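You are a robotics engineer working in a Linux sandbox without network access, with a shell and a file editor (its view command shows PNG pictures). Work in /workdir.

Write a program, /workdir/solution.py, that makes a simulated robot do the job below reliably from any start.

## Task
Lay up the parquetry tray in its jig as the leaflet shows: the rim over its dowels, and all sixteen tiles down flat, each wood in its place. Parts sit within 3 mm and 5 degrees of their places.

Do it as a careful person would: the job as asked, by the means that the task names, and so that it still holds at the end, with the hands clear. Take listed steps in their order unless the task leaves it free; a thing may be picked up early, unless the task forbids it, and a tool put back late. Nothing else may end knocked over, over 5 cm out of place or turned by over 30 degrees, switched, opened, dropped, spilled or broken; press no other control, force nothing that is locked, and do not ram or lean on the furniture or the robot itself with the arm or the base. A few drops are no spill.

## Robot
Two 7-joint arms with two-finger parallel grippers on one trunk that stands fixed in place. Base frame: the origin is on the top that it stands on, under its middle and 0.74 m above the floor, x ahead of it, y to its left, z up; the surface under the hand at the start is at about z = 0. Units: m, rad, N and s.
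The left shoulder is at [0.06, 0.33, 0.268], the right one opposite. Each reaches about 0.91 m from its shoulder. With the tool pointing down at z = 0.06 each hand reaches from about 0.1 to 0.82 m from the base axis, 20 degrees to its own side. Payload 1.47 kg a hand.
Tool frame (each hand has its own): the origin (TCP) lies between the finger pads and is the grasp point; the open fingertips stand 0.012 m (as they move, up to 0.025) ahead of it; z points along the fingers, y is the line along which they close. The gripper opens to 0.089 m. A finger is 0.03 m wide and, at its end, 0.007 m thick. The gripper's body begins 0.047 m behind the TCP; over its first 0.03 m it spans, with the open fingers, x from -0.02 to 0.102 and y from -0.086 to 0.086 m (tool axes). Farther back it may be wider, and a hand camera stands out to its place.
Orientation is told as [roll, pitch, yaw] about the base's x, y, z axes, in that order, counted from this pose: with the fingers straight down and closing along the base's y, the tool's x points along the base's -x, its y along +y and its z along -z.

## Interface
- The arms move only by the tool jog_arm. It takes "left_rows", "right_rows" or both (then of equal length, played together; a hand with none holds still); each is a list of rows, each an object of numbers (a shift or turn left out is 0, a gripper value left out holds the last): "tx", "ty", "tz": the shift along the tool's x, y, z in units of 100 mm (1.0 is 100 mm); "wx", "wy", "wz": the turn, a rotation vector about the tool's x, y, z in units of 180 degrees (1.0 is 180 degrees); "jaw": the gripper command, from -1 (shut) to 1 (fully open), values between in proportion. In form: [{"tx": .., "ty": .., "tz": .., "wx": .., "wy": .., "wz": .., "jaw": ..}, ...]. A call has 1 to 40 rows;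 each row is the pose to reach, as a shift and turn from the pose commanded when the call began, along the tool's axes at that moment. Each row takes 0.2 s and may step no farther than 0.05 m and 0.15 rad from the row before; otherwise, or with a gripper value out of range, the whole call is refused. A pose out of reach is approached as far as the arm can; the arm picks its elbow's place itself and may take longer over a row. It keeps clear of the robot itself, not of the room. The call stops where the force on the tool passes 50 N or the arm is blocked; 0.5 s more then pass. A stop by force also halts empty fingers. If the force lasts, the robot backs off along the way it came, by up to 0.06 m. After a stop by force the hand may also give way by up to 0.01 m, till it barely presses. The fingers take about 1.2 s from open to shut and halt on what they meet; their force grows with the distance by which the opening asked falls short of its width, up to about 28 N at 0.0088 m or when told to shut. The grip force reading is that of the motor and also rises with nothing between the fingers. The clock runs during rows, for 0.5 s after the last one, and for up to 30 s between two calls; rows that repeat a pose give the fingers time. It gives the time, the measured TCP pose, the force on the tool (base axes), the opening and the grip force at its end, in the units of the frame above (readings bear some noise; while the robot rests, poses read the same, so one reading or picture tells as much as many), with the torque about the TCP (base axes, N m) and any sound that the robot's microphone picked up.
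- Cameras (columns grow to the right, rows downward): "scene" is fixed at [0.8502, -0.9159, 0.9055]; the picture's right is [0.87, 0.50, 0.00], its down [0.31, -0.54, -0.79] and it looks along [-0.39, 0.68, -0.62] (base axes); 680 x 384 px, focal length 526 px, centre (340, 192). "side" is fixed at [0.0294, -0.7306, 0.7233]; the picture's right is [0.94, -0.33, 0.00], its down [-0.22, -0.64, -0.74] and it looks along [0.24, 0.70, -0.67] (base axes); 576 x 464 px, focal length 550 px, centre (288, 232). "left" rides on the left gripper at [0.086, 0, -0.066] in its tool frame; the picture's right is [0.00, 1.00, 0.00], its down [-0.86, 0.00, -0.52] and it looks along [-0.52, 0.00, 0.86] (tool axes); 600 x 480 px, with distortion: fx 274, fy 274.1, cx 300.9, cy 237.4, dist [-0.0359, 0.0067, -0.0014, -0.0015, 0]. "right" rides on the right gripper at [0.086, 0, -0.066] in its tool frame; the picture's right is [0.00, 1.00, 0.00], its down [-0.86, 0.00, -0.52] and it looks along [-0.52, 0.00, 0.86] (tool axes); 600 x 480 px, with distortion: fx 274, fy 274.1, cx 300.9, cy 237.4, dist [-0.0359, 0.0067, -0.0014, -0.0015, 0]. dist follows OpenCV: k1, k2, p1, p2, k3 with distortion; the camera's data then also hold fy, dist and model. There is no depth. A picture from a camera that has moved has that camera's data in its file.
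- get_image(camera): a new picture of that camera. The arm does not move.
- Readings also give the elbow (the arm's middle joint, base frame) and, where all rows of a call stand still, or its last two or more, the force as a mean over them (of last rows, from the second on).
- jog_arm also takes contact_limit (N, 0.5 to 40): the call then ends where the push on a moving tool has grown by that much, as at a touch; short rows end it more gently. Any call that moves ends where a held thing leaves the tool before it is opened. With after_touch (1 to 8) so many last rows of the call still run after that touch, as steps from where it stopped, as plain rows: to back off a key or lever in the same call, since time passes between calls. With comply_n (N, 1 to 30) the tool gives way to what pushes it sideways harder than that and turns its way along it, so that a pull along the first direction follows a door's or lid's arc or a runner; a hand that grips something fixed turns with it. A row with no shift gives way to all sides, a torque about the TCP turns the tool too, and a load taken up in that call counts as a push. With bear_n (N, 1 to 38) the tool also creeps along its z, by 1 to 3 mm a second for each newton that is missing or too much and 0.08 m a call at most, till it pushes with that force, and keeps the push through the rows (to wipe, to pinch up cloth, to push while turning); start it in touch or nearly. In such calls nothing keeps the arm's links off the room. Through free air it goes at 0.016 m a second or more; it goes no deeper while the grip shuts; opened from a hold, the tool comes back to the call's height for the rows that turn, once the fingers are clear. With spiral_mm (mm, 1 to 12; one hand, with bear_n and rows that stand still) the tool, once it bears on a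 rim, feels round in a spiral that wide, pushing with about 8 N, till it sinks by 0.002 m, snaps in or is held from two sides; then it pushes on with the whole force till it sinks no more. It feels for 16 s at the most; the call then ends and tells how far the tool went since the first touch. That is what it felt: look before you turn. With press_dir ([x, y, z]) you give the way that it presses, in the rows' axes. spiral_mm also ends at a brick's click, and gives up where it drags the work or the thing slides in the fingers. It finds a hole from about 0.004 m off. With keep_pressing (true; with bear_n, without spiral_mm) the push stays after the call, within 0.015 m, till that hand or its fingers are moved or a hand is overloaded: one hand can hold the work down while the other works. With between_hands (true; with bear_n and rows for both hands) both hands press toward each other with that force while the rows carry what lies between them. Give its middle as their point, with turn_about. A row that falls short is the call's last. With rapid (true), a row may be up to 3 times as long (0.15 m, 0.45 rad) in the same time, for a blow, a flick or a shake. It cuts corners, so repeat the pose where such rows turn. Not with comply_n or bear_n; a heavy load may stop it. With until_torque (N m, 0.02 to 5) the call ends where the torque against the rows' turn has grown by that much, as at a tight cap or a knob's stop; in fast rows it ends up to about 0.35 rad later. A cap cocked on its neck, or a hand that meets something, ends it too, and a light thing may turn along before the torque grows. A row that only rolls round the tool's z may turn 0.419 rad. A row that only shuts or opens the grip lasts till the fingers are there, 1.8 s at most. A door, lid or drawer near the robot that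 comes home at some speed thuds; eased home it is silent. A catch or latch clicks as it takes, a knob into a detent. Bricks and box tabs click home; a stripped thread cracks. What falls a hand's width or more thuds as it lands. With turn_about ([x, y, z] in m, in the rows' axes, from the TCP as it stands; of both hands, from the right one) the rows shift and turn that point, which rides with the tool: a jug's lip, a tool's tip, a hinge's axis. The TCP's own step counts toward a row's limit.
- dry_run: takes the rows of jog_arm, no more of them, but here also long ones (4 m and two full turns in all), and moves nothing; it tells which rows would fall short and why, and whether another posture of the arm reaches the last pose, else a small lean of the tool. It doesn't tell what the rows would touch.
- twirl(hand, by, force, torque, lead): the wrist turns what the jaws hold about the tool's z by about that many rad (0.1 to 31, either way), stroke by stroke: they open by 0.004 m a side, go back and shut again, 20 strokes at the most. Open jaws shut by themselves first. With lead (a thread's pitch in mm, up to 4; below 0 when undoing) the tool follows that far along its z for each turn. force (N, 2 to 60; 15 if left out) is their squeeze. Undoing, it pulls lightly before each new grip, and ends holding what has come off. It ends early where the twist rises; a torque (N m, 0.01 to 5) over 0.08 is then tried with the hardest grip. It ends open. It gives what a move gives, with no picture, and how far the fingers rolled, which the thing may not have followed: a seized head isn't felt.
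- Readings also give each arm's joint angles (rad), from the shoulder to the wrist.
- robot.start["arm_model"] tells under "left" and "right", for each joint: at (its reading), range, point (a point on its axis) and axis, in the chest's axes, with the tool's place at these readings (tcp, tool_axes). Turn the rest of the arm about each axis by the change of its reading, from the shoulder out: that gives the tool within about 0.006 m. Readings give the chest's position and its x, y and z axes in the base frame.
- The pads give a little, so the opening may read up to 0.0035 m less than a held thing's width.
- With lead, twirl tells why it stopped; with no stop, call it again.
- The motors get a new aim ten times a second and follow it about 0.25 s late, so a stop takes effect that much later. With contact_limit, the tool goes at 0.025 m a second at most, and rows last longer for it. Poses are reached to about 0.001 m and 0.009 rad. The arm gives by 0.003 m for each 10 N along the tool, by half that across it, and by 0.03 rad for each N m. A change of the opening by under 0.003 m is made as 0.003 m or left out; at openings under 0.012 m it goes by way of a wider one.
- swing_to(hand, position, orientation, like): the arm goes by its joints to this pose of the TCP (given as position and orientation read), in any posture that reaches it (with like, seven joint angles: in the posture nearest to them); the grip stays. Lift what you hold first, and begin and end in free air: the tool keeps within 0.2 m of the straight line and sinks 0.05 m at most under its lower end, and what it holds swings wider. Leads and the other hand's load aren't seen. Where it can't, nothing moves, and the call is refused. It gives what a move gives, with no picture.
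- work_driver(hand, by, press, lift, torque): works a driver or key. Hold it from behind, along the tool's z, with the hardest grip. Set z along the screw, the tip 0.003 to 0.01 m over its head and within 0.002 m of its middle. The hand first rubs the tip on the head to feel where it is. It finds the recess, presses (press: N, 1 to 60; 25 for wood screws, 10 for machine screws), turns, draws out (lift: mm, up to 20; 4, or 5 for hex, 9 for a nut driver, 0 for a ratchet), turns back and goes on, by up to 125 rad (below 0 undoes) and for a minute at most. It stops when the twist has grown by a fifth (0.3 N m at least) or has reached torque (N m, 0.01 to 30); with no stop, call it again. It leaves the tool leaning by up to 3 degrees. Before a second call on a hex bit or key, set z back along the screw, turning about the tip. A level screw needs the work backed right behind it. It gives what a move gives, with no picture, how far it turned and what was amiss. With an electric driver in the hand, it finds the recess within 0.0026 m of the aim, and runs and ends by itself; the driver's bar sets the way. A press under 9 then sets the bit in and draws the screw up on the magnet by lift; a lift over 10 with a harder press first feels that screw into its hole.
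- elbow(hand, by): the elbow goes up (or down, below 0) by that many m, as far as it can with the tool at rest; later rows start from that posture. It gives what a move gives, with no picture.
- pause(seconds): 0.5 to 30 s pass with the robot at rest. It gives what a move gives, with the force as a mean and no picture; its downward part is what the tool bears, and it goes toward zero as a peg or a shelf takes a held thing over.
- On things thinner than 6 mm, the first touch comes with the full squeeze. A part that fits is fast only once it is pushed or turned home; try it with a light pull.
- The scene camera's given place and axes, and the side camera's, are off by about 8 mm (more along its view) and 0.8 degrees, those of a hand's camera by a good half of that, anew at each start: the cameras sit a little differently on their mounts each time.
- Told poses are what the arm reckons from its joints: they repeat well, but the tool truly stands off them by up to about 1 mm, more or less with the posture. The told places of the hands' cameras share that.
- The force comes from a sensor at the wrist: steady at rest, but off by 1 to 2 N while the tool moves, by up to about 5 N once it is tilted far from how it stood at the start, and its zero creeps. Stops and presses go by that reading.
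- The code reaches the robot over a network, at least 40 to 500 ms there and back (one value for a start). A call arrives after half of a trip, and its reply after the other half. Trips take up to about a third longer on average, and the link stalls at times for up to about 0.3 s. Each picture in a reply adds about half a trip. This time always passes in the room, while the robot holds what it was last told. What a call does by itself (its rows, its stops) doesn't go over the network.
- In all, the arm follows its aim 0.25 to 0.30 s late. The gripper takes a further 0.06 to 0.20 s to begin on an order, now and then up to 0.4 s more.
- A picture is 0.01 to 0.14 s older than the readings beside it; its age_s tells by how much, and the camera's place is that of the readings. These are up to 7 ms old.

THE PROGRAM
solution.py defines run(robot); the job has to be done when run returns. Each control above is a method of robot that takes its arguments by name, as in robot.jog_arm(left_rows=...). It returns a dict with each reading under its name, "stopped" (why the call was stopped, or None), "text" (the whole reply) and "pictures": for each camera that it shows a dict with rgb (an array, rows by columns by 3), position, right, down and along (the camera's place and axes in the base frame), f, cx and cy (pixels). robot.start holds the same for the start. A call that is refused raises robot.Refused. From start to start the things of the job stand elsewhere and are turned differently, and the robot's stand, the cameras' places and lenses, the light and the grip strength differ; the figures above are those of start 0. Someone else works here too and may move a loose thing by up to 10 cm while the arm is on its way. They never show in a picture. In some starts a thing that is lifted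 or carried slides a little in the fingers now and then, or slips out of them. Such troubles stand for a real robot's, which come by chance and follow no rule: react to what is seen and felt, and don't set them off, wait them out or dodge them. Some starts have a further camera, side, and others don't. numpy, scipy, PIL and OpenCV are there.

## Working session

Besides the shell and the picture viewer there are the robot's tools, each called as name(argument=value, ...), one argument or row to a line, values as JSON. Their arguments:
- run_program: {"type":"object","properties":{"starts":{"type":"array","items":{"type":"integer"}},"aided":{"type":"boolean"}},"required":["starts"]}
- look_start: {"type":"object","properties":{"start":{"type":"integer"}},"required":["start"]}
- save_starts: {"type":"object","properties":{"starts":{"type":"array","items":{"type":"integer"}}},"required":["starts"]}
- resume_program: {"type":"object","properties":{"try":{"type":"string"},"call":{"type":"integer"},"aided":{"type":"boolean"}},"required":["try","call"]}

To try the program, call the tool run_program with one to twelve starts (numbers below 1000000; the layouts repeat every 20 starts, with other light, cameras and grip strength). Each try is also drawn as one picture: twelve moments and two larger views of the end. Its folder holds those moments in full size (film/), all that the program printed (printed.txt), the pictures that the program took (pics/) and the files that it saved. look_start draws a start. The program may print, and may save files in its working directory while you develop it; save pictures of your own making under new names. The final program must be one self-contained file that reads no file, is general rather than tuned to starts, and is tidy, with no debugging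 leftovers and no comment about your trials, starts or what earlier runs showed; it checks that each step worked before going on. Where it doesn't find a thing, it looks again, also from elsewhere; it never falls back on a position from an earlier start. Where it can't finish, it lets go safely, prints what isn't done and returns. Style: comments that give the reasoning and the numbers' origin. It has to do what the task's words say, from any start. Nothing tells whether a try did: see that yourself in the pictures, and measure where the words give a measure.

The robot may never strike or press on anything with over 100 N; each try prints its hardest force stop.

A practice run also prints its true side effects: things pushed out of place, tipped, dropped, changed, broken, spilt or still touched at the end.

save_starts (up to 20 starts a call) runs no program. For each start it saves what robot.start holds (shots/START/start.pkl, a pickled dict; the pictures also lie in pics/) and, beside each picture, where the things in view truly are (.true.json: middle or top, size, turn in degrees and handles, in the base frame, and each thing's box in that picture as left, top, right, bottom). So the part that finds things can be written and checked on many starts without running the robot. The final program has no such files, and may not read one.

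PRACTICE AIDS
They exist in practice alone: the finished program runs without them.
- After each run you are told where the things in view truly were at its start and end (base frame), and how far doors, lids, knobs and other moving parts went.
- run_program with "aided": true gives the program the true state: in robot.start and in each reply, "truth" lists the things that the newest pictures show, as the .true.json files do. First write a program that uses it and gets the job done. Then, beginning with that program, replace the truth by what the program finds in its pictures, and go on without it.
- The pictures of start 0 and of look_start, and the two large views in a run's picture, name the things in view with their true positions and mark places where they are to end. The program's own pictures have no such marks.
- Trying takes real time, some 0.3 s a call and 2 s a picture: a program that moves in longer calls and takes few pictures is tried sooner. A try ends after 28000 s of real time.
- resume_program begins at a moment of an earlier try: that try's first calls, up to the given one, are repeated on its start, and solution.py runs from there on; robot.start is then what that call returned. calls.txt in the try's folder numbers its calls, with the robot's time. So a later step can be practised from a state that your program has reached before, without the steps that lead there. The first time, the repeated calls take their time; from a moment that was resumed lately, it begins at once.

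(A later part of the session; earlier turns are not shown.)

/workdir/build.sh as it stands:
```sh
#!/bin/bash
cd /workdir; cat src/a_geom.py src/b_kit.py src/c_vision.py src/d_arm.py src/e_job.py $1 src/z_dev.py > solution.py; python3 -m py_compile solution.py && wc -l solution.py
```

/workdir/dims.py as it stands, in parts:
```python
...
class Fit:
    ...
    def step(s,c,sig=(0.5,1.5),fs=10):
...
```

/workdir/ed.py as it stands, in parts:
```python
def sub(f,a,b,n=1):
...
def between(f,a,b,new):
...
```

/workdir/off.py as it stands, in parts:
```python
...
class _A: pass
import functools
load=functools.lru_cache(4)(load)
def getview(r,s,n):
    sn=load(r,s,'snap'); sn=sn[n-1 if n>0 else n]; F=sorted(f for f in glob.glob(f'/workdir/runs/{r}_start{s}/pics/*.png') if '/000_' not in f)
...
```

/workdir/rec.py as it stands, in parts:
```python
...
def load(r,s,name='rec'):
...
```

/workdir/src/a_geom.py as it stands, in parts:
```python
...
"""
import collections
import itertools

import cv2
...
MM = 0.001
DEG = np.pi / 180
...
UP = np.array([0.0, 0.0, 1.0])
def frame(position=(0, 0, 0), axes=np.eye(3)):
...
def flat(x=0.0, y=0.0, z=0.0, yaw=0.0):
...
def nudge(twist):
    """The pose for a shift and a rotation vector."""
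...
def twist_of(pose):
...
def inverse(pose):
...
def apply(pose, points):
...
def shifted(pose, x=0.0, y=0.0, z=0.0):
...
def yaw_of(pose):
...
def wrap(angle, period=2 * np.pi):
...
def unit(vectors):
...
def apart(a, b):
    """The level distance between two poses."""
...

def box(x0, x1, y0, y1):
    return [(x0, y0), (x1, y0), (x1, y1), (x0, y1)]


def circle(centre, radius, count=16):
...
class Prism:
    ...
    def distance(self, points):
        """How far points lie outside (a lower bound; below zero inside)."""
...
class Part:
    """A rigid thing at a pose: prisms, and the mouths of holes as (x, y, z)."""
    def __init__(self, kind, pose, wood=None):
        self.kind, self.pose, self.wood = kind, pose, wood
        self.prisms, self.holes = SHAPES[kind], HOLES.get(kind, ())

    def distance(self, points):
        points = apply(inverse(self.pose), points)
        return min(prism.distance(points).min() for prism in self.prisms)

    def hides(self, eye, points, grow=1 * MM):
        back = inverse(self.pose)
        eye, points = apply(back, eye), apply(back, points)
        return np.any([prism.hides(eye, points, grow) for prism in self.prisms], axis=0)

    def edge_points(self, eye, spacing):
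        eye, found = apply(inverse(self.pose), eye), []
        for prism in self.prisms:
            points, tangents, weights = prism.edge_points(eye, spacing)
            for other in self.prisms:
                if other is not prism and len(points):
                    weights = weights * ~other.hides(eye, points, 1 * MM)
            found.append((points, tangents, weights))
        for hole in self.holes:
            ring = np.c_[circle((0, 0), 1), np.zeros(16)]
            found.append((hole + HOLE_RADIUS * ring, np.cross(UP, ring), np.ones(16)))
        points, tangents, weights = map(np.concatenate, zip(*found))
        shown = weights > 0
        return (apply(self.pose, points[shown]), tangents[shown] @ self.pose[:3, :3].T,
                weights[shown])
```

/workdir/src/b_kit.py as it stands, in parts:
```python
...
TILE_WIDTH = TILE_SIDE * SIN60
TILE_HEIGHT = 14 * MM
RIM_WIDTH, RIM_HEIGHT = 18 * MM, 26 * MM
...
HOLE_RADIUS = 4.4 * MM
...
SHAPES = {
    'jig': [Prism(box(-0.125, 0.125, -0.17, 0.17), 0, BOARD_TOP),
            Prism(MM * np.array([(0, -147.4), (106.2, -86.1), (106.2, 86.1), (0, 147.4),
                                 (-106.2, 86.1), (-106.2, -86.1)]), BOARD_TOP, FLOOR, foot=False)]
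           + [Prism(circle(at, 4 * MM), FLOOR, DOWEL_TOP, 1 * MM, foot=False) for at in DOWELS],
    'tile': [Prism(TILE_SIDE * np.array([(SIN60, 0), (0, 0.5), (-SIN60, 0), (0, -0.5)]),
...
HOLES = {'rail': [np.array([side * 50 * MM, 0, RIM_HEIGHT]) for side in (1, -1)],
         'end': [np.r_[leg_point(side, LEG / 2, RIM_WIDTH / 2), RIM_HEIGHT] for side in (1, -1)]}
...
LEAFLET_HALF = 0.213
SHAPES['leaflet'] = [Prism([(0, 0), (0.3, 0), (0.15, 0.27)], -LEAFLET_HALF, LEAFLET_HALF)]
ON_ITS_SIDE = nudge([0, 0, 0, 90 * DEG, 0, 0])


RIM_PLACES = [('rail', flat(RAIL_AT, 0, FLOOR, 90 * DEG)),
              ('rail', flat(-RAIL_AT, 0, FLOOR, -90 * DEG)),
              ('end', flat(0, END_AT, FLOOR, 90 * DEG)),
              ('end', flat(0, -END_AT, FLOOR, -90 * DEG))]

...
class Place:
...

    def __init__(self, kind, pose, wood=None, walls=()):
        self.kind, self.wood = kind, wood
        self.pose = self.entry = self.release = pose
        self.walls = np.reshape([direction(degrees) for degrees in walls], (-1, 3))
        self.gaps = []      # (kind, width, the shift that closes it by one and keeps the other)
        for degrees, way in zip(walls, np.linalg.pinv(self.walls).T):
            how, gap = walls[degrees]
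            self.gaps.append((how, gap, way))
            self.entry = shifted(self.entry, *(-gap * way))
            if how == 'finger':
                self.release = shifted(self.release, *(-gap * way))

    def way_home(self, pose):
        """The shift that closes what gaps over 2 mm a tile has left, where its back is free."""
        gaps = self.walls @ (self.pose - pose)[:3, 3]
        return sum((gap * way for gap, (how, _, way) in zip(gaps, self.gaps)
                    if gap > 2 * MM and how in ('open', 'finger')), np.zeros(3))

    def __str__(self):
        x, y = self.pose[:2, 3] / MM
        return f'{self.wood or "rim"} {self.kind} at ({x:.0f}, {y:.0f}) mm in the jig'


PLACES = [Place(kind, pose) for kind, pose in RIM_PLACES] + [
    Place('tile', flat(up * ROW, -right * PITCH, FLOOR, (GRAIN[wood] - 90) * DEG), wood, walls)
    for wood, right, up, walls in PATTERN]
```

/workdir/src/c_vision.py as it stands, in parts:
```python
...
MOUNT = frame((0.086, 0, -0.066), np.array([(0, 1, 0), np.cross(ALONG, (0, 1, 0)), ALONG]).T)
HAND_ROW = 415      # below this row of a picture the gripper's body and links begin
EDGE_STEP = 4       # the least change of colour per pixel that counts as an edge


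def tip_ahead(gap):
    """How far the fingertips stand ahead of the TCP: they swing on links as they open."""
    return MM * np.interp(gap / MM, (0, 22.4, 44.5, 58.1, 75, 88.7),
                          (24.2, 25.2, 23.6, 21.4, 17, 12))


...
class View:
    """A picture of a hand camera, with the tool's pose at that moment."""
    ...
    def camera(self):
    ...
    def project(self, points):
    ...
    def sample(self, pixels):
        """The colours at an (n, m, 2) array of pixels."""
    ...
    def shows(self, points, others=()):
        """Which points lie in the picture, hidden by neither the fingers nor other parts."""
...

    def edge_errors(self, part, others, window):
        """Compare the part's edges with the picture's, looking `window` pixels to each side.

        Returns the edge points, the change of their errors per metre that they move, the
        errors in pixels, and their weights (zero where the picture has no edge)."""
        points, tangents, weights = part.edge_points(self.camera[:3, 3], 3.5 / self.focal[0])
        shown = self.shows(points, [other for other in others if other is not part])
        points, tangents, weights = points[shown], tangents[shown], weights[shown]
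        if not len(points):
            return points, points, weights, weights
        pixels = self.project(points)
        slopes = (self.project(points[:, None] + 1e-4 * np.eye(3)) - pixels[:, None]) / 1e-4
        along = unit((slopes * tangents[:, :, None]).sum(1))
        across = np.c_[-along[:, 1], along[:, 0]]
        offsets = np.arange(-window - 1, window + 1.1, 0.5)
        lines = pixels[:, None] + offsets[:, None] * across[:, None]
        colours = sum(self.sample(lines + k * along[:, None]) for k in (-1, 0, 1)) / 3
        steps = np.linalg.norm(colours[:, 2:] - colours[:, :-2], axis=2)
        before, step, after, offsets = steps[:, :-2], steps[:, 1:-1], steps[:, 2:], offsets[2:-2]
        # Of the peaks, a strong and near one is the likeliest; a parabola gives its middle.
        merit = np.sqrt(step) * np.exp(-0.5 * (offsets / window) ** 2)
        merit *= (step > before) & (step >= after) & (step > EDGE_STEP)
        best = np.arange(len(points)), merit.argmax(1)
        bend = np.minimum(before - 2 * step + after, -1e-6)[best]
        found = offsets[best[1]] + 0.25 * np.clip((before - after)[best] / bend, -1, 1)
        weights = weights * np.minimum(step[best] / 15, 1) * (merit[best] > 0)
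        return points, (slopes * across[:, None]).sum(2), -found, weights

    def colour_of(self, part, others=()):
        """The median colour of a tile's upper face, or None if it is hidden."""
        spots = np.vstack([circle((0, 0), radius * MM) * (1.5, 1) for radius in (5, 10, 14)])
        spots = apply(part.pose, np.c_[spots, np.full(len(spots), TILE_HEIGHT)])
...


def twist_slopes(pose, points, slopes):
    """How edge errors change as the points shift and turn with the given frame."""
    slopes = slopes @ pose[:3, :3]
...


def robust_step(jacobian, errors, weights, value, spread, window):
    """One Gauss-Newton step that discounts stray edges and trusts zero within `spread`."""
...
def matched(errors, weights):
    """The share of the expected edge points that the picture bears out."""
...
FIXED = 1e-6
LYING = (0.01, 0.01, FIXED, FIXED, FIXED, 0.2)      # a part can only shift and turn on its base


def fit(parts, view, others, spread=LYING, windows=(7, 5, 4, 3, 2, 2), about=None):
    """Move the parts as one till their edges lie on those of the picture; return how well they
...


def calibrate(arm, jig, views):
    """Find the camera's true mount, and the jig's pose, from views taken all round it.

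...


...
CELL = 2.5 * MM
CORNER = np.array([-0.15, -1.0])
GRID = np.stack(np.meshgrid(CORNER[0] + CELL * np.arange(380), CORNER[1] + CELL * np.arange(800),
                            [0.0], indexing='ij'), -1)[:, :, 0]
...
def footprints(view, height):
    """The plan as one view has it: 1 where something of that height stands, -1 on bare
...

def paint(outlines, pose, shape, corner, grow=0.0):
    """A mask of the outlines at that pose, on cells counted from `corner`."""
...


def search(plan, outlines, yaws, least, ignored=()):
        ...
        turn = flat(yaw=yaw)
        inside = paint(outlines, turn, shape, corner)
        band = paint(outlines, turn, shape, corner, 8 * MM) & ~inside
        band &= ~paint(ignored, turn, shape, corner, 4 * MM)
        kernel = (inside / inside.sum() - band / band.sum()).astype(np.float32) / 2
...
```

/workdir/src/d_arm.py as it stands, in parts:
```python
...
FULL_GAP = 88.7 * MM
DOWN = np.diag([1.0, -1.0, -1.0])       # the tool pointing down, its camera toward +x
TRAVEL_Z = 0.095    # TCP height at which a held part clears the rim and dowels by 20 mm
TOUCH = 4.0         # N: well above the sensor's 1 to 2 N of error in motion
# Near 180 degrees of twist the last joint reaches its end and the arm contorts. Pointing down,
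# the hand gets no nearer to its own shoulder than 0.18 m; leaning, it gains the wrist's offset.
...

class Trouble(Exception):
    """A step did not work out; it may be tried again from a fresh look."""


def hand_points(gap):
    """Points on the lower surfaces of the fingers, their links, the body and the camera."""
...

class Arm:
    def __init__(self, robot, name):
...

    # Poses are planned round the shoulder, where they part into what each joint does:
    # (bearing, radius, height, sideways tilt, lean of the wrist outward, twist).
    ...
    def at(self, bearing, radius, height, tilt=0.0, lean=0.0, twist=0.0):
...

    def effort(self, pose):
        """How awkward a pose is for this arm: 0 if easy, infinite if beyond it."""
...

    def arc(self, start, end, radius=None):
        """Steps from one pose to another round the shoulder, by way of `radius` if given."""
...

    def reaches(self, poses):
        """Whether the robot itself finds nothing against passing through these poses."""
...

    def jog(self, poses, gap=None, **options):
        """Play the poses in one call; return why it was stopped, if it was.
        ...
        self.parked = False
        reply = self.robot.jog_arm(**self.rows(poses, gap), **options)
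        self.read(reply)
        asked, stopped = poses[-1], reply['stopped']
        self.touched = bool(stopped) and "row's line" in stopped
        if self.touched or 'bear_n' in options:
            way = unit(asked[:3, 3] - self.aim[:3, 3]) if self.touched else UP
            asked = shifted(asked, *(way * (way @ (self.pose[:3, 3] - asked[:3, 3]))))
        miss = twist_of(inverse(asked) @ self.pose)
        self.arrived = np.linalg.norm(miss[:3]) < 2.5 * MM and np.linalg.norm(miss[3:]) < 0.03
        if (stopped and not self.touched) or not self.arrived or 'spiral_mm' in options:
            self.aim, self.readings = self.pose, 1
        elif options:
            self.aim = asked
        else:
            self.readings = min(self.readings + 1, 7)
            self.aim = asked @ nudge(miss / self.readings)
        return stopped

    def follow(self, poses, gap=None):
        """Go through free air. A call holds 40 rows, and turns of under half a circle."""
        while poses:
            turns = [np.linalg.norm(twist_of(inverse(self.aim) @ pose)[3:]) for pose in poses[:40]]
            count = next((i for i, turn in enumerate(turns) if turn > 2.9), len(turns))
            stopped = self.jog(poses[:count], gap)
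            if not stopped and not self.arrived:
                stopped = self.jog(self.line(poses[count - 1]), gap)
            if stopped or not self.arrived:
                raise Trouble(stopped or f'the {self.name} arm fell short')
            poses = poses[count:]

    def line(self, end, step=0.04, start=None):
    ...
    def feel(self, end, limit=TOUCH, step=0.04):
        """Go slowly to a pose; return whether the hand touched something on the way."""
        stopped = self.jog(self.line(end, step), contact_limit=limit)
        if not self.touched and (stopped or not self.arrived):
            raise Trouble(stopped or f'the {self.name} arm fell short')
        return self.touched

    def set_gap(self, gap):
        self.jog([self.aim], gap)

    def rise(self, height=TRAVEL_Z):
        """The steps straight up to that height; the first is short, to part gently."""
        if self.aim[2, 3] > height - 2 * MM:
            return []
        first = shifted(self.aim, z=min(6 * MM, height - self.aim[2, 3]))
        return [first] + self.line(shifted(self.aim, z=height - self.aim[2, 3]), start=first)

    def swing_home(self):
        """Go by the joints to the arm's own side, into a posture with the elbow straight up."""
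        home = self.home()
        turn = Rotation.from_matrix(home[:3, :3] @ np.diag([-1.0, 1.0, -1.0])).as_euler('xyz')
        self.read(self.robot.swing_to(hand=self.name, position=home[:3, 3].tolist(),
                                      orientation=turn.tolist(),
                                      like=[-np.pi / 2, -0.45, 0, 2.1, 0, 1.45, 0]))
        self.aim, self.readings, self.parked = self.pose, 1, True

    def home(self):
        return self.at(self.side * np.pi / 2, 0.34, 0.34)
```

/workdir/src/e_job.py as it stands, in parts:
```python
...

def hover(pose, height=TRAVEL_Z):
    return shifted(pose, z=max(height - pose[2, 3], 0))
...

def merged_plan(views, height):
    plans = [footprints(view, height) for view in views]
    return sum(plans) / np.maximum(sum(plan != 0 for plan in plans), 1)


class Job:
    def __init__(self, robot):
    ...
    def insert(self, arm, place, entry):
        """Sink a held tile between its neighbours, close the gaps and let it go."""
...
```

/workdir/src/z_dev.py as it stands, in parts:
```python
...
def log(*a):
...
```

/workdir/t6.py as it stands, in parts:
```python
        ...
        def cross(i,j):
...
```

```bash
cd /workdir; cat t6.py; echo ----; cat t5.py | head -30
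```

```text
from rec import load
from kin import *
import re
np.set_printoptions(precision=2,suppress=True,linewidth=200)
for r,s,h,lo,hi in (('015','3','right',0,50),('015','14','left',60,150),('014','3','right',374,374),('014','5','left',189,189)):
    R=load(r,s); K=Kin(R[0][2],h); seen=None
    for i,(n,kw,rep) in enumerate(R):
        if n!='jog_arm' or not lo<=i<=hi or h+'_rows' not in kw: continue
        q=np.array(rep[h+'_joint angles']); p,Rm,P,A=K.fk(q); sh=P[0][:2]
        m=re.search(r'would ([^;]*);',rep['text']); m=m[1] if m else (rep['stopped'] or '')[30:80]
        def cross(i,j):
            t=np.linalg.lstsq(np.c_[A[i],-A[j]],P[j]-P[i],rcond=None)[0]; return P[i]+t[0]*A[i]
        w=cross(4,5); rad=lambda x: np.linalg.norm(np.atleast_2d(x)[:,:2]-sh,axis=1).min()*1e3
        body=p+np.array([(x,y,z) for x in(-.02,0,.02) for y in (-.06,.06) for z in (-.047,-.1)])@Rm.T
        fl=p-0.17*Rm[:,2]
        if (m or rad(w)<140) and (seen is None or np.linalg.norm(p-seen)>0.004):
            print(s,i,'j4 %.2f j6 %.2f tcp r%.0f z%.0f wrist r%.0f z%.0f body r%.0f flange r%.0f cam r%.0f'%(q[3],q[5],rad(p),p[2]*1e3,rad(w),w[2]*1e3,rad(body),rad(fl),rad(p+Rm@(.1,0,-.066))),m); seen=p
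----
from off import *
def seen(r,s):
    L=open(f'runs/{r}_start{s}/log.txt').read().split('\n'); out=[]
    for i,l in enumerate(L):
        if 'tile seen' in l: out.append(int(L[i-1].split()[-1]))
    return out
if __name__=='__main__':
  ims=[]
  for s,k in (('9',13),('8',13),('3',13),('9',15)):
    j,v=getview('014',s,seen('014',s)[k]); pl=PLACES[4+k]
    t=Part('tile',j.jig.pose@pl.pose); q=fit([t],v,j.tray(),windows=(6,4,3,2,2))
    im=draw(v,[t],j.tray(),3); px=(v.project(t.pose[:3,3])*3).astype(int)
    ims.append(im[px[1]-270:px[1]+200,px[0]-280:px[0]+280]); print(q,(inverse(j.jig.pose)@t.pose-pl.pose)[:2,3]/MM)
  mont(ims,'pics/a.png',2,scale=0.9)
```

```bash
cd /workdir; cat > t9.py <<'E'
from rec import load
import re,glob,collections
C=collections.Counter(); ex={}
for d in sorted(glob.glob('runs/01[2-5]_start*')):
    r,s=re.match(r'runs/(\d+)_start(\d+)',d).groups()
    try: R=load(r,s)
    except Exception: continue
    for n,kw,rep in R[1:]:
        if n=='dry_run': continue
        t=rep if isinstance(rep,str) else '\n'.join(l for l in rep['text'].split('\n') if not re.match(r'(time_s|left_|right_|chest)',l))
        k=n+': '+re.sub(r'-?\d+\.?\d*','#',t).replace('left','H').replace('right','H'); C[k]+=1
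for k,c in C.most_common(): print(c,k[:420].replace('\n',' | '))
E
python3 t9.py; python3 - <<'E'
import sys; sys.path.insert(0,'/workdir')
from rec import load
R=load('014','9'); print([k for n,kw,rep in R if n=='get_image' for k in rep][:22])
E
```

```text
3180 jog_arm: H joints allow a turn about the tool's z of: [#, #]
980 get_image: taken
279 jog_arm: H joints allow a turn about the tool's z of: [#, #] | stopped in row # (H hand): the force on the tool changed by as much as was asked; the commanded pose now lies on the row's line, as far along as the tool got
129 swing_to: 
44 jog_arm: H hand out of reach, approached as far as the arm can: row # (row #: the arm would meet the other arm; short by # m and # rad) | H joints allow a turn about the tool's z of: [#, #]
35 elbow: H hand out of reach, approached as far as the arm can: row #
27 jog_arm: H hand out of reach, approached as far as the arm can: row # (row #: the arm would meet the robot's body; short by # m and # rad) | H joints allow a turn about the tool's z of: [#, #]
21 jog_arm: H hand out of reach, approached as far as the arm can: row # (row #: the arm is stretched; short by # m and # rad) | H joints allow a turn about the tool's z of: [#, #]
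20 jog_arm: H joints allow a turn about the tool's z of: [#, #] | the H tool went since the first touch: [#, #, #]
11 jog_arm: H joints allow a turn about the tool's z of: [#, #] | the H tool went since the first touch: [#, #, #] | stopped in row # (H hand): it sank and bears again, or is held from two sides; the commanded pose is now the measured one
7 jog_arm: H joints allow a turn about the tool's z of: [#, #] | stops so far: #
3 jog_arm: H joints allow a turn about the tool's z of: [#, #] | stopped in row # (H hand): the held thing H the tool; the commanded pose is now the measured one
2 jog_arm: H hand out of reach, approached as far as the arm can: row # (row #: joint #, # at its end (# is at the shoulder); short by # m and # rad) | H joints allow a turn about the tool's z of: [#, #]
1 jog_arm: H joints allow a turn about the tool's z of: [#, #] | stops so far: # | stopped in row # (H hand): the arm was blocked (arm near the robot's body); the commanded pose is now the measured one
1 swing_to: stops so far: #
['stopped', 'text', 'taken', 'truth', 'pictures', 'stopped', 'text', 'taken', 'truth', 'pictures', 'stopped', 'text', 'taken', 'truth', 'pictures', 'stopped', 'text', 'taken', 'truth', 'pictures', 'stopped', 'text']
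```

```bash
cd /workdir; cp -r src src_v2; cat > e1.py <<'E'
from ed import *
sub('a_geom.py','import collections\nimport itertools\n','import functools\nimport itertools\n')
sub('a_geom.py','''def box(x0''','''def unlike(a, b):
    """How far two poses differ: the larger of the shift and of the turn on a 40 mm arm."""
    twist = twist_of(inverse(a) @ b)
    return max(np.linalg.norm(twist[:3]), 0.04 * np.linalg.norm(twist[3:]))


def cheapest(options, extra=lambda *option: 0):
    """Of options (cost, ...), the one whose cost plus `extra` is least; None if none is finite.
    The extra cost is slow to work out, so it is asked only of those that may still win."""
    best, least = None, np.inf
    for cost, *option in sorted(options, key=lambda option: option[0]):
        if cost >= least:
            break
        cost += extra(*option)
        if cost < least:
            best, least = option, cost
    return best


def box(x0''')
sub('a_geom.py','''        self.prisms, self.holes = SHAPES[kind], HOLES.get(kind, ())
''','''        self.prisms, self.holes = SHAPES[kind], HOLES.get(kind, ())
        self.outlines = [prism.outline for prism in self.prisms]
        self.corners = np.vstack([prism.start for prism in self.prisms])
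        self.score = 0.0        # how well its outline matched when it was last seen,
        self.range = np.inf     # and from how far that was

    @property
    def tilt(self):
        return np.arccos(min(self.pose[2, 2], 1))

    @property
    def astray(self):
        """Whether it lies any other way than flat on the table."""
        return self.pose[2, 3] > 3 * MM or self.tilt > 4 * DEG

    def body(self, shares=(0.3, 0.7)):
        """Points halfway up inside it, at these shares of the way from its middle outward."""
        points = []
        for prism in self.prisms:
            middle = prism.outline.mean(0)
            points += [np.r_[middle + share * (corner - middle), prism.top / 2]
                       for share in shares for corner in prism.outline]
        return np.array(points)
''')
sub('a_geom.py','''        for hole in self.holes:
            ring = np.c_[circle((0, 0), 1), np.zeros(16)]
            found.append((hole + HOLE_RADIUS * ring, np.cross(UP, ring), np.ones(16)))
''','''        ring = np.c_[circle((0, 0), 1), np.zeros(16)]
        for hole in self.holes:
            if unit(eye - hole)[2] > 0.3:
                found.append((hole + HOLE_RADIUS * ring, np.cross(UP, ring), np.ones(16)))
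''')
sub('a_geom.py','''        return (apply(self.pose, points[shown]), tangents[shown] @ self.pose[:3, :3].T,
                weights[shown])
''','''        return (apply(self.pose, points[shown]), tangents[shown] @ self.pose[:3, :3].T,
                weights[shown])


def clearance(points, parts):
    return min((part.distance(points) for part in parts), default=np.inf)


def overlap(a, b):
    """Whether two parts, seen from above, share more than 3 square centimetres."""
    return apart(a.pose, b.pose) < 0.25 and any(
        cv2.intersectConvexConvex(*(
            cv2.convexHull(apply(part.pose, prism.start)[:, :2].astype(np.float32) / MM)
            for part, prism in ((a, one), (b, other))))[0] > 300
        for one in a.prisms for other in b.prisms)
''')

between('b_kit.py','    def way_home(self, pose):','    def __str__','''    def way_home(self, pose):
        """The shift that closes what gaps over 2 mm a tile has left, where its back is free.
        If it lies beyond one wall's place, the other wall will have given way as much."""
        gaps = self.walls @ (self.pose - pose)[:3, 3]
        gaps -= np.min(gaps, initial=0) * (self.release is not self.pose)
        return sum((gap * way for gap, (how, _, way) in zip(gaps, self.gaps)
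                    if gap > 2 * MM and how in ('open', 'finger')), np.zeros(3))

    def misfit(self, pose):
        """How far a part lies beside the place, and how far it is turned from it."""
        period = np.pi if self.kind == 'tile' else 2 * np.pi
        return apart(pose, self.pose), abs(wrap(yaw_of(pose) - yaw_of(self.pose), period))

''')
sub('b_kit.py','def __init__(self, kind, pose, wood=None, walls=()):',"def __init__(self, kind, pose, wood='oak', walls=()):")
sub('b_kit.py','''{self.wood or "rim"} {self.kind}''','''{self.wood} {self.kind}''')
sub('b_kit.py','''ON_ITS_SIDE = nudge([0, 0, 0, 90 * DEG, 0, 0])


''','''ON_ITS_SIDE = nudge([0, 0, 0, 90 * DEG, 0, 0])
LEAFLET_STRIP = box(0, 0.025, -LEAFLET_HALF, LEAFLET_HALF)

WIDTH = {'tile': TILE_WIDTH, 'rail': RIM_WIDTH, 'end': RIM_WIDTH}
HEIGHT = {'tile': TILE_HEIGHT, 'rail': RIM_HEIGHT, 'end': RIM_HEIGHT}

''')

sub('c_vision.py','''EDGE_STEP = 4       # the least change of colour per pixel that counts as an edge
''','''EDGE_STEP = 4       # the least change of colour per pixel that counts as an edge
# A wood's colour in a picture over that of the table, in logarithms: its brightness, its red
# over green and its red over blue; and by how much light and shade alter each of the three.
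# The rim and the tray's floor both count as oak.
WOODS = {'maple': (0.38, 0.215, 0.45), 'cherry': (-0.2, 0.63, 1.2), 'walnut': (-0.62, 0.44, 0.77),
         'oak': (0.1, 0.355, 0.82)}
WOOD_SPREAD = (0.2, 0.035, 0.07)
''')
sub('c_vision.py','''    def edge_errors(self, part, others, window):
        """Compare the part's edges with the picture's, looking `window` pixels to each side.
''','''    def edge_errors(self, part, others, window, play=0.0):
        """Compare the part's edges with the picture's, looking `window` pixels to each side.
        A crease counts as met within `play`: from close by, its chamfer shows as a band.
''')
sub('c_vision.py','''        weights = weights * np.minimum(step[best] / 15, 1) * (merit[best] > 0)
        return points, (slopes * across[:, None]).sum(2), -found, weights
''','''        slopes = (slopes * across[:, None]).sum(2)
        band = play * (weights < 1) * np.linalg.norm(slopes, axis=1)
        weights = weights * np.minimum(step[best] / 15, 1) * (merit[best] > 0)
        slopes[abs(found) < band] = 0
        return points, slopes, np.clip(found, -band, band) - found, weights
''')
between('c_vision.py','    def colour_of(self','def twist_slopes','''    def off_colour(self, colours, wood):
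        """By how many spreads colours differ from a wood's."""
        logs = np.log((colours + 4) / (self.arm.table + 4))
        red, green, blue = np.moveaxis(logs, -1, 0)
        look = np.stack([logs.mean(-1), red - green, red - blue], -1)
        return np.linalg.norm((look - WOODS[wood]) / WOOD_SPREAD, axis=-1)

    def wood_of(self, tile, others):
        """The wood whose colour a tile's upper face has; None if it is hidden or like none."""
        spots = np.vstack([circle((0, 0), radius * MM) * (1.5, 1) for radius in (5, 10, 14)])
        spots = apply(tile.pose, np.c_[spots, np.full(len(spots), TILE_HEIGHT)])
        spots = spots[self.shows(spots, [other for other in others if other is not tile])]
        if len(spots) < 9:
            return None
        colour = np.median(self.sample(self.project(spots)[None])[0], 0)
        wood = min(WOODS, key=lambda wood: self.off_colour(colour, wood))
        return wood if self.off_colour(colour, wood) < 7 else None


''')
between('c_vision.py','def fit(parts','def calibrate','''def fit(part, views, others, spread=LYING, windows=(7, 5, 4, 3, 2, 2), about=None, play=0.0):
    """Move a part till its edges lie on those of the pictures; return how well they do.
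    `spread` is how far it may shift and turn, in the frame `about` (else in its own)."""
    about = part.pose if about is None else about
    relative, twist = inverse(about) @ part.pose, np.zeros(6)
    for window in windows:
        points, slopes, errors, weights = map(np.concatenate, zip(
            *(view.edge_errors(part, others, window, play) for view in views)))
        twist += robust_step(twist_slopes(about @ nudge(twist), points, slopes), errors, weights,
                             twist, spread, window)
        part.pose = about @ nudge(twist) @ relative
    return matched(errors, weights)


''')
sub('c_vision.py','''shift and turn on its base
''','''shift and turn on its base
FALLEN = (0.005, 0.005, 0.005, 0.2, 0.2, 0.2)
''')
sub('c_vision.py','''def paint(outlines, pose, shape, corner, grow=0.0):''','''def merged_plan(views, height):
    plans = [footprints(view, height) for view in views]
    return sum(plans) / np.maximum(sum(plan != 0 for plan in plans), 1)


def paint(outlines, pose, grow=0.0, shape=GRID.shape[:2], corner=CORNER):''')
sub('c_vision.py','''paint(outlines, turn, shape, corner)''','''paint(outlines, turn, 0, shape, corner)''')
sub('c_vision.py','''paint(outlines, turn, shape, corner, 8 * MM)''','''paint(outlines, turn, 8 * MM, shape, corner)''')
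sub('c_vision.py','''paint(ignored, turn, shape, corner, 4 * MM)''','''paint(ignored, turn, 4 * MM, shape, corner)''')
open('src/c_vision.py','a').write('''
def lookup(image, pixels):
    """An image's values at the nearest pixels; beyond its edge, those of the edge."""
    columns, rows = np.moveaxis(np.round(pixels).astype(int), -1, 0)
    return image[np.clip(rows, 0, image.shape[0] - 1), np.clip(columns, 0, image.shape[1] - 1)]


class StraySearch:
    """Finds a part that has fallen, however it came to lie. Random poses are set down on what
    is known to be there, and those that agree best with the pictures are improved."""

    RANDOM = np.random.default_rng(0)

    def __init__(self, lost, views, others):
        self.lost, self.views, self.others = lost, views, others
        self.middle = lost.body().mean(0)
        start, end, self.face_a, self.face_b = (
            np.vstack([getattr(prism, name) for prism in lost.prisms])
            for name in ('start', 'end', 'face_a', 'face_b'))
        self.edges = start[:, None] + (end - start)[:, None] * np.linspace(0.1, 0.9, 4)[:, None]
        self.skin = np.vstack([lost.corners, *self.edges])
        # Things are drawn 3 mm smaller, so that a part lying against one isn't lifted onto it.
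        self.ground = np.zeros(GRID.shape[:2])
        for other in others:
            for prism in other.prisms if other.tilt < 4 * DEG else ():
                mask = cv2.erode(paint([prism.outline], other.pose).astype(np.uint8), None)
                self.ground = np.maximum(self.ground, mask * (other.pose[2, 3] + prism.top))
        self.wood, self.field = [], []
        for view in views:
            inside = np.zeros(view.image.shape[:2], bool)
            inside[1:HAND_ROW, 1:-1] = True
            wood = np.clip(2 - view.off_colour(view.image, lost.wood) / 3, 0, 1)
            self.wood.append(np.where(inside, wood, 0.3))
            # An edge as a complex number with twice its angle, so that both flanks add up.
            dx, dy = (cv2.Sobel(view.image, -1, *order) / 4 for order in ((1, 0), (0, 1)))
            field = ((dx + 1j * dy) ** 2).sum(2)
            self.field.append(inside * field / (abs(field) + (2.5 * EDGE_STEP) ** 2))

    def placed(self, points, poses):
        return points @ np.swapaxes(poses[:, :3, :3], 1, 2) + poses[:, None, :3, 3]

    def poses(self, spots, turns):
        """The poses with the part's middle over these spots, turned so and set down."""
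        poses = np.tile(np.eye(4), (len(spots), 1, 1))
        poses[:, :3, :3] = turns.as_matrix()
        poses[:, :2, 3] = spots - turns.apply(self.middle)[:, :2]
        skin = self.placed(self.skin, poses)
        under = lookup(self.ground, (skin[..., 1::-1] - CORNER[::-1]) / CELL)
        poses[:, 2, 3] = (under - skin[..., 2]).max(1)
        return poses

    def colour(self, poses):
        points = self.placed(self.lost.body(), poses)
        return np.mean([lookup(wood, view.project(points)).mean(1)
                        for view, wood in zip(self.views, self.wood)], 0)

    def scores(self, poses, blur):
        points, total, length = self.placed(self.edges.reshape(-1, 3), poses), 0, 1e-9
        for view, field in zip(self.views, self.field):
            field = blur * (cv2.GaussianBlur(field.real, (0, 0), blur)
                            + 1j * cv2.GaussianBlur(field.imag, (0, 0), blur))
            eyes = ((view.camera[:3, 3] - poses[:, :3, 3])[:, None] @ poses[:, :3, :3])
            sight = eyes - self.edges[:, 0]
            shown = np.maximum((sight * self.face_a).sum(2), (sight * self.face_b).sum(2)) > 0
            pixels = view.project(points).reshape(len(poses), -1, 4, 2)
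            span = (pixels[:, :, -1] - pixels[:, :, 0]) @ (1, 1j) + 1e-9
            weight = shown * np.sqrt(abs(span))
            agreement = -(lookup(field, pixels).mean(2) * (abs(span) / span) ** 2).real
            total, length = total + (weight * agreement).sum(1), length + weight.sum(1)
        return total / length + 0.4 * self.colour(poses)

    def guesses(self, centre, count):
        """Spots within 0.15 m of the centre, and turns. Half lie level. Tiles spin as they
        fall; the long parts mostly keep their heading, but a rail may roll onto any face."""
        random, kind = self.RANDOM, self.lost.kind
        spots = centre[:2, 3] + random.uniform(-0.15, 0.15, (count, 2))
        yaws = random.normal(yaw_of(self.lost.pose), np.pi if kind == 'tile' else 0.6, count)
        rolls = random.integers(4 if kind == 'rail' else 1, size=count) * np.pi / 2
        tilts = random.choice((0, 0, 0, 0.15, 0.3, 0.7), (count, 1)) * (1, 1, 0)
        tilts *= random.normal(size=(count, 3)) * (1 if kind == 'tile' else 0.4)
        return spots, (Rotation.from_rotvec(tilts)
                       * Rotation.from_euler('ZX', np.c_[yaws, rolls]))

    def improved(self, poses, blur, shift, turn, tries=24):
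        """Each pose, or the best of some random changes to it; and the scores."""
        count = len(poses)
        sizes = self.RANDOM.normal(size=(count, tries, 5)) * self.RANDOM.random((count, tries, 1))
        sizes[:, 0] = 0
        sizes, poses = sizes.reshape(-1, 5), np.repeat(poses, tries, 0)
        poses = self.poses(self.placed(self.middle[None], poses)[:, 0, :2] + shift * sizes[:, :2],
                           Rotation.from_rotvec(turn * sizes[:, 2:])
                           * Rotation.from_matrix(poses[:, :3, :3]))
        scores = self.scores(poses, blur).reshape(count, tries)
        return poses[np.arange(count) * tries + scores.argmax(1)], scores.max(1)

    def find(self, centre):
        """The part as it lies now, or None."""
        poses, turn = [], 0.25 if self.lost.kind == 'tile' else 0.12
        for _ in range(8):
            guesses = self.poses(*self.guesses(centre, 20000))
            guesses = guesses[np.argsort(-self.colour(guesses))[:5000]]
            poses.extend(guesses[np.argsort(-self.scores(guesses, 4))[:50]])
        poses = np.array(poses)
        for blur, keep in ((4, 300), (3, 200), (3, 150), (2, 100), (2, 100), (1.5, 100)):
            poses, scores = self.improved(poses, blur, 2 * MM * blur, turn * blur / 4)
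            poses = poses[np.argsort(-scores)[:keep]]
        starts, found = [], []
        for pose in poses:
            if len(starts) < 10 and all(unlike(pose, start) > 4 * MM for start in starts):
                starts.append(pose)
        for start in starts:
            part = Part(self.lost.kind, start, self.lost.wood)
            quality = fit(part, self.views, self.others, FALLEN, (4, 3, 2, 2))
            colour = self.colour(part.pose[None])[0]
            room = clearance(apply(part.pose, part.body((0.3, 0.6, 0.9))), self.others)
            log('  stray', part.pose[:3, 3] / MM, yaw_of(part.pose) / DEG, part.tilt / DEG, quality, colour, room / MM)
            if quality > 0.6 and colour > 0.55 and room > 0:
                found.append((-quality - colour / 2, part))
        return self.righted(*cheapest(found)) if found else None

    def righted(self, part):
        """Tiles and rails look the same turned over end for end. Of the two poses, take that
        with the top upward, or for a rail on its side that with the heading that it had."""
        upward, heading = part.pose[2, 2], part.pose[:3, 0] @ self.lost.pose[:3, 0]
        if (upward if abs(upward) > 0.7 or part.kind != 'rail' else heading) < 0:
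            part.pose = part.pose @ nudge([0, 0, HEIGHT[part.kind], 0, np.pi, 0])
        return part

''')
E
python3 e1.py; tail -c 300 src/c_vision.py | head -5; grep -n "return found" -A4 src/c_vision.py | head -12
```

```text
th the heading that it had."""
        upward, heading = part.pose[2, 2], part.pose[:3, 0] @ self.lost.pose[:3, 0]
        if (upward if abs(upward) > 0.7 or part.kind != 'rail' else heading) < 0:
            part.pose = part.pose @ nudge([0, 0, HEIGHT[part.kind], 0, np.pi, 0])
        return part
275:    return found
276-
277-
278-
279-def lookup(image, pixels):
```

```bash
cd /workdir; cat > e2.py <<'E'
from ed import *
between('a_geom.py','def cheapest(','def box(','''def cheapest(options, extra=lambda *option: 0):
    """Of options (cost, ...), the one whose cost plus `extra` is least; None if none is finite.
    The extra cost is slow to work out, so it is asked only of those that may still win."""
    best, least = None, np.inf
    for cost, *option in sorted(options, key=lambda option: option[0]):
        if cost >= least:
            break
        cost += extra(*option)
        if cost < least:
            best, least = (cost, *option), cost
    return best


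''')
sub('a_geom.py','import functools\n','import collections\nimport functools\n')
sub('a_geom.py','''    def body(self''','''    @property
    def on_its_side(self):
        return self.kind == 'rail' and abs(self.pose[2, 1]) > 0.7

    def body(self''')
sub('c_vision.py','self.righted(*cheapest(found))','self.righted(cheapest(found)[1])')
sub('c_vision.py','''        upward, heading = part.pose[2, 2], part.pose[:3, 0] @ self.lost.pose[:3, 0]
        if (upward if abs(upward) > 0.7 or part.kind != 'rail' else heading) < 0:
''','''        if (part.pose[:3, 0] @ self.lost.pose[:3, 0] if part.on_its_side else part.pose[2, 2]) < 0:
''')
sub('c_vision.py','return found\n\n\n\ndef lookup','return found\n\n\ndef lookup')

between('d_arm.py','# Near 180 degrees','class Trouble','''CLEAR_Z = 0.06      # nothing that the hand carries goes lower while it travels
# Near 180 degrees of twist the last joint reaches its end and the arm contorts.
TWIST_LIMIT = 145 * DEG
# How near to its shoulder's axis the wrist comes, with the elbow at its end, by its height;
# and how far. It lies behind the TCP, so a leaning hand gets nearer than an upright one.
WRIST_HEIGHTS, NEAREST, FARTHEST, WRIST_BEHIND = (0.19, 0.26), (0.226, 0.184), 0.71, 0.22
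# The robot keeps each hand this far from the axes of its own arm's base and of the post
# between the arms, and this far from that of the other arm's base.
OWN_BASE, OTHER_BASE = 0.08, 0.16

# A part in the fingers: the tool's pose on it and its width between them, and the pose and
# the opening with which it can be put down again.
Hold = collections.namedtuple('Hold', 'part grip width spot opening')


''')
sub('d_arm.py','def hand_points(gap):','@functools.lru_cache\ndef hand_points(gap):')
between('d_arm.py','class Arm:','    # Poses are planned','''def tool_over(spot, heading, lean, gap):
    """The tool's pose with its fingertips over a spot, their lowest corner at the spot's height.
    It leans about the line along which it closes, so that the pads stay upright."""
    return (flat(*spot, heading) @ nudge([0, 0, 15 * MM * abs(np.sin(lean)), 0, lean, 0])
            @ frame((0, 0, tip_ahead(gap)), DOWN))


def hover(pose, height=TRAVEL_Z):
    return shifted(pose, z=max(height - pose[2, 3], 0))


class Arm:
    def __init__(self, robot, name):
        self.robot, self.name = robot, name
        self.side = 1 if name == 'left' else -1
        self.shoulder, self.other_shoulder = (
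            np.add(robot.start['arm_model'][side]['point'][0], robot.start['chest position'])[:2]
            for side in ('left', 'right')[::self.side])
        self.mount, self.table, self.held, self.parked = MOUNT, None, None, False
        self.failed = []    # poses at which something went wrong; others are then preferred
        self.read(robot.start)
        self.aim, self.readings, self.arrived, self.touched = self.pose, 1, True, False

    def call(self, control, **arguments):
        try:
            return getattr(self.robot, control)(**arguments)
        except self.robot.Refused as refusal:
            raise Trouble(str(refusal)) from refusal

    def read(self, reply):
        turn = Rotation.from_euler('xyz', reply[self.name + '_orientation']).as_matrix()
        self.pose = frame(reply[self.name + '_position'], turn @ np.diag([-1.0, 1.0, -1.0]))
        self.gap = reply[self.name + '_finger_gap']
        self.joints = reply[self.name + '_joint angles']
        self.force = np.array(reply[self.name + '_ft_force'])
        if self.held:
            self.held.part.pose = self.pose @ inverse(self.held.grip)

    def look(self):
        return View(self.call('get_image', camera=self.name)['pictures'][self.name], self)

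    def extent(self):
        """Points on the hand and on what it holds, in the tool frame."""
        load = [apply(inverse(self.held.grip), self.held.part.corners)] if self.held else []
        return np.vstack([hand_points(FULL_GAP)] + load)

''')
between('d_arm.py','    def effort(self, pose):','    def arc(','''    def effort(self, pose, gap=0.05):
        """How awkward a pose is for this arm: 0 if easy, infinite if beyond it."""
        wrist = pose[:3, 3] - WRIST_BEHIND * pose[:3, 2]
        x, y = wrist[:2] - self.shoulder
        radius, twist = np.hypot(x, y), wrap(yaw_of(pose) - np.arctan2(y, x))
        folding = radius - np.interp(wrist[2], WRIST_HEIGHTS, NEAREST)
        if abs(twist) > TWIST_LIMIT or folding < 0 or radius > FARTHEST:
            return np.inf
        hand = apply(pose, hand_points(gap))[:, :2]
        own = np.linalg.norm([hand, hand - self.shoulder], axis=2).min() - OWN_BASE
        hand = np.array([pose[:3, 3], apply(pose, MOUNT[:3, 3]), wrist])[:, :2]
        other = np.linalg.norm(hand - self.other_shoulder, axis=1).min() - OTHER_BASE
        if min(own, other) < 0:
            return np.inf
        failures = sum(unlike(hover(pose, 1), hover(failed, 1)) < 8 * MM for failed in self.failed
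                       if apart(pose, failed) < 8 * MM)
        return ((twist / TWIST_LIMIT) ** 4 + ((radius - 0.42) / 0.25) ** 4 + 6 * failures
                + (max(0.045 - folding, 0) + max(0.08 - other, 0) + 8 * max(0.01 - own, 0)) / 0.02)

''')
between('d_arm.py','    def reaches(','    def jog(','')
between('d_arm.py',"        reply = self.robot.jog_arm(","        self.touched = bool",'''        if 'bear_n' in options:
            options['press_dir'] = (-self.aim[2, :3]).tolist()
        reply = self.call('jog_arm', **self.rows(poses, gap), **options)
        self.read(reply)
        asked, stopped = poses[-1], reply['stopped']
''')
between('d_arm.py',"        self.touched = bool","    def follow(",'''        self.touched = bool(stopped) and "row's line" in stopped
        if self.touched or 'bear_n' in options:
            way = unit(asked[:3, 3] - self.aim[:3, 3]) if self.touched else UP
            asked = shifted(asked, *(way * (way @ (self.pose[:3, 3] - asked[:3, 3]))))
        miss = twist_of(inverse(asked) @ self.pose)
        self.arrived = np.linalg.norm(miss[:3]) < 2.5 * MM and np.linalg.norm(miss[3:]) < 0.03
        if (stopped and not self.touched) or not self.arrived or 'spiral_mm' in options:
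            self.aim, self.readings = self.pose, 1
        elif options:
            self.aim = asked
        else:
            self.readings = min(self.readings + 1, 7)
            self.aim = asked @ nudge(miss / self.readings)
        if self.held and (self.gap < self.held.width - 6 * MM or 'left the tool' in str(stopped)):
            self.held = None
            raise Trouble('it slipped out of the fingers')
        if 'contact_limit' in options and not (stopped or self.arrived):
            # Something gave way slowly enough not to stop the call, yet held the hand back.
            self.touched = 'out of reach' not in reply['text']
        return stopped

    def give_up_at(self, pose, why):
        self.failed.append(pose)
        raise Trouble(why or f'the {self.name} arm fell short')

''')
between('d_arm.py',"            if not stopped and not self.arrived:\n","            poses = poses[count:]",'''            if not stopped and not self.arrived:
                self.raise_elbow()
                stopped = self.jog(self.line(poses[count - 1]), gap)
            if stopped or not self.arrived:
                self.give_up_at(poses[-1], stopped)
''')
between('d_arm.py',"        if not self.touched and (stopped","    def rise(",'''        if not self.touched and (stopped or not self.arrived):
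            self.give_up_at(end, stopped)
        return self.touched

    def reach_in(self, end):
        """Go the last of the way to a pose among things, where nothing is to be met."""
        if self.feel(end):
            self.give_up_at(end, 'the hand met something on its way down')

    def set_gap(self, gap):
        self.jog([self.aim], gap)

    def take(self, part, grip, spot):
        """Shut the fingers on a part. 10 mm under its width they squeeze with all their force."""
        width, opening = width_across(part, grip), self.gap
        self.set_gap(width - 10 * MM if part.kind == 'tile' else 0)
        log('gripped', self.gap / MM, self.force)
        if not width - 4.5 * MM < self.gap < width + 2 * MM:
            self.set_gap(opening)
            raise Trouble('the fingers did not close on it')
        self.held = Hold(part, grip, width, spot, opening)

    def let_go(self, opening):
        self.held = None
        self.set_gap(opening)

''')
between('d_arm.py',"    def swing_home(",None,'''    def raise_elbow(self):
        """Moves by the tool let the elbow wander sideways, which the third joint shows."""
        if abs(self.joints[2]) > 0.45:
            self.read(self.call('elbow', hand=self.name, by=0.4))
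            self.aim, self.readings = self.pose, 1

    def swing_home(self):
        """Go by the joints to the arm's own side, into a posture with the elbow straight up."""
        home = self.home()
        turn = Rotation.from_matrix(home[:3, :3] @ np.diag([-1.0, 1.0, -1.0])).as_euler('xyz')
        self.read(self.call('swing_to', hand=self.name, position=home[:3, 3].tolist(),
                            orientation=turn.tolist(), like=[-np.pi / 2, -0.3, 0, 2, 0, 1.4, 0]))
        self.aim, self.readings, self.parked = self.pose, 1, True

    def home(self):
        return self.at(self.side * np.pi / 2, 0.42, 0.33)


''')
sub('d_arm.py','''def hover(pose''','''def width_across(part, grip):
    """A rail on its side is held between its top and its underside."""
    return HEIGHT[part.kind] if abs(grip[2, 1]) > 0.7 else WIDTH[part.kind]


def hover(pose''')
E
python3 e2.py; grep -n "home\|like" src/x_exp.py src_v2/d_arm.py | head; python3 - <<'E'
import sys; sys.path.insert(0,'/workdir')
from rec import load
for s in ('3','14'):
  R=load('015',s)
  for n,kw,rep in R:
    if n=='swing_to' and not isinstance(rep,str): print(s,kw['hand'],[round(x,2) for x in kw['position']],rep[kw['hand']+'_joint angles'])
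E
```

```text
src/x_exp.py:16:            arm.jog(arm.line(shifted(arm.aim, x=0.05, z=0.05))); arm.swing_home()
src/x_exp.py:21:    for arm in self.arms: arm.swing_home()
src/x_exp.py:24:            if arm is R: L.follow(L.rise(0.3)); L.swing_home()
src_v2/d_arm.py:174:    def swing_home(self):
src_v2/d_arm.py:176:        home = self.home()
src_v2/d_arm.py:177:        turn = Rotation.from_matrix(home[:3, :3] @ np.diag([-1.0, 1.0, -1.0])).as_euler('xyz')
src_v2/d_arm.py:178:        self.read(self.robot.swing_to(hand=self.name, position=home[:3, 3].tolist(),
src_v2/d_arm.py:180:                                      like=[-np.pi / 2, -0.45, 0, 2.1, 0, 1.45, 0]))
src_v2/d_arm.py:183:    def home(self):
3 left [0.06, 0.67, 0.34] [-1.518, -0.471, -0.044, 2.169, -0.016, 1.442, 0.017]
3 right [0.06, -0.67, 0.34] [-1.522, -0.464, -0.038, 2.161, -0.017, 1.45, 0.023]
3 right [0.06, -0.67, 0.34] [-1.52, -0.469, -0.038, 2.166, -0.019, 1.443, 0.019]
3 right [0.06, -0.67, 0.34] [-1.517, -0.473, -0.04, 2.169, -0.017, 1.44, 0.021]
3 right [0.06, -0.67, 0.34] [-1.522, -0.463, -0.042, 2.159, -0.017, 1.449, 0.014]
3 right [0.06, -0.67, 0.34] [-1.517, -0.468, -0.04, 2.164, -0.016, 1.447, 0.016]
3 right [0.06, -0.67, 0.34] [-1.522, -0.468, -0.04, 2.166, -0.016, 1.443, 0.016]
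3 right [0.06, -0.67, 0.34] [-1.501, -0.468, -0.056, 2.162, -0.021, 1.447, 0.017]
3 right [0.06, -0.67, 0.34] [-1.524, -0.473, -0.038, 2.169, -0.016, 1.44, 0.019]
3 right [0.06, -0.67, 0.34] [-1.52, -0.469, -0.035, 2.164, -0.017, 1.445, 0.017]
14 left [0.06, 0.67, 0.34] [-1.513, -0.469, -0.045, 2.168, -0.019, 1.443, 0.016]
14 right [0.06, -0.67, 0.34] [-1.517, -0.469, -0.045, 2.166, -0.017, 1.443, 0.019]
14 left [0.06, 0.67, 0.34] [-1.52, -0.469, -0.035, 2.168, -0.019, 1.445, 0.019]
14 left [0.06, 0.67, 0.34] [-1.517, -0.468, -0.045, 2.166, -0.021, 1.442, 0.019]
14 left [0.06, 0.67, 0.34] [-1.524, -0.466, -0.037, 2.164, -0.019, 1.443, 0.019]
14 right [0.06, -0.67, 0.34] [-1.522, -0.469, -0.04, 2.166, -0.016, 1.445, 0.012]
14 right [0.06, -0.67, 0.34] [-1.517, -0.468, -0.044, 2.164, -0.016, 1.447, 0.019]
14 right [0.06, -0.67, 0.34] [-1.52, -0.469, -0.042, 2.166, -0.016, 1.449, 0.012]
14 right [0.06, -0.67, 0.34] [-1.517, -0.466, -0.044, 2.164, -0.016, 1.447, 0.016]
14 right [0.06, -0.67, 0.34] [-1.52, -0.468, -0.042, 2.166, -0.016, 1.445, 0.014]
14 right [0.06, -0.67, 0.34] [-1.518, -0.466, -0.044, 2.162, -0.017, 1.447, 0.014]
14 right [0.06, -0.67, 0.34] [-1.515, -0.466, -0.044, 2.164, -0.019, 1.445, 0.023]
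14 right [0.06, -0.67, 0.34] [-1.511, -0.468, -0.044, 2.164, -0.023, 1.447, 0.026]
14 right [0.06, -0.67, 0.34] [-1.52, -0.466, -0.04, 2.162, -0.016, 1.45, 0.019]
14 right [0.06, -0.67, 0.34] [-1.52, -0.471, -0.042, 2.168, -0.016, 1.443, 0.016]
14 right [0.06, -0.67, 0.34] [-1.517, -0.473, -0.044, 2.168, -0.017, 1.443, 0.017]
14 right [0.06, -0.67, 0.34] [-1.52, -0.471, -0.042, 2.166, -0.016, 1.443, 0.014]
14 right [0.06, -0.67, 0.34] [-1.517, -0.469, -0.04, 2.168, -0.021, 1.443, 0.021]
14 right [0.06, -0.67, 0.34] [-1.518, -0.468, -0.042, 2.164, -0.017, 1.447, 0.023]
14 right [0.06, -0.67, 0.34] [-1.503, -0.469, -0.054, 2.166, -0.024, 1.447, 0.024]
14 right [0.06, -0.67, 0.34] [-1.511, -0.468, -0.047, 2.162, -0.021, 1.45, 0.023]
14 right [0.06, -0.67, 0.34] [-1.517, -0.468, -0.044, 2.164, -0.016, 1.449, 0.023]
14 right [0.06, -0.67, 0.34] [-1.518, -0.469, -0.042, 2.166, -0.017, 1.445, 0.017]
14 right [0.06, -0.67, 0.34] [-1.515, -0.471, -0.042, 2.168, -0.019, 1.442, 0.023]
14 right [0.06, -0.67, 0.34] [-1.517, -0.469, -0.044, 2.164, -0.017, 1.447, 0.017]
14 right [0.06, -0.67, 0.34] [-1.515, -0.471, -0.042, 2.166, -0.021, 1.445, 0.017]
14 right [0.06, -0.67, 0.34] [-1.511, -0.471, -0.045, 2.166, -0.019, 1.443, 0.019]
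14 right [0.06, -0.67, 0.34] [-1.532, -0.469, -0.03, 2.166, -0.012, 1.445, 0.016]
14 right [0.06, -0.67, 0.34] [-1.517, -0.471, -0.044, 2.168, -0.019, 1.447, 0.019]
14 right [0.06, -0.67, 0.34] [-1.515, -0.468, -0.042, 2.164, -0.017, 1.449, 0.021]
```

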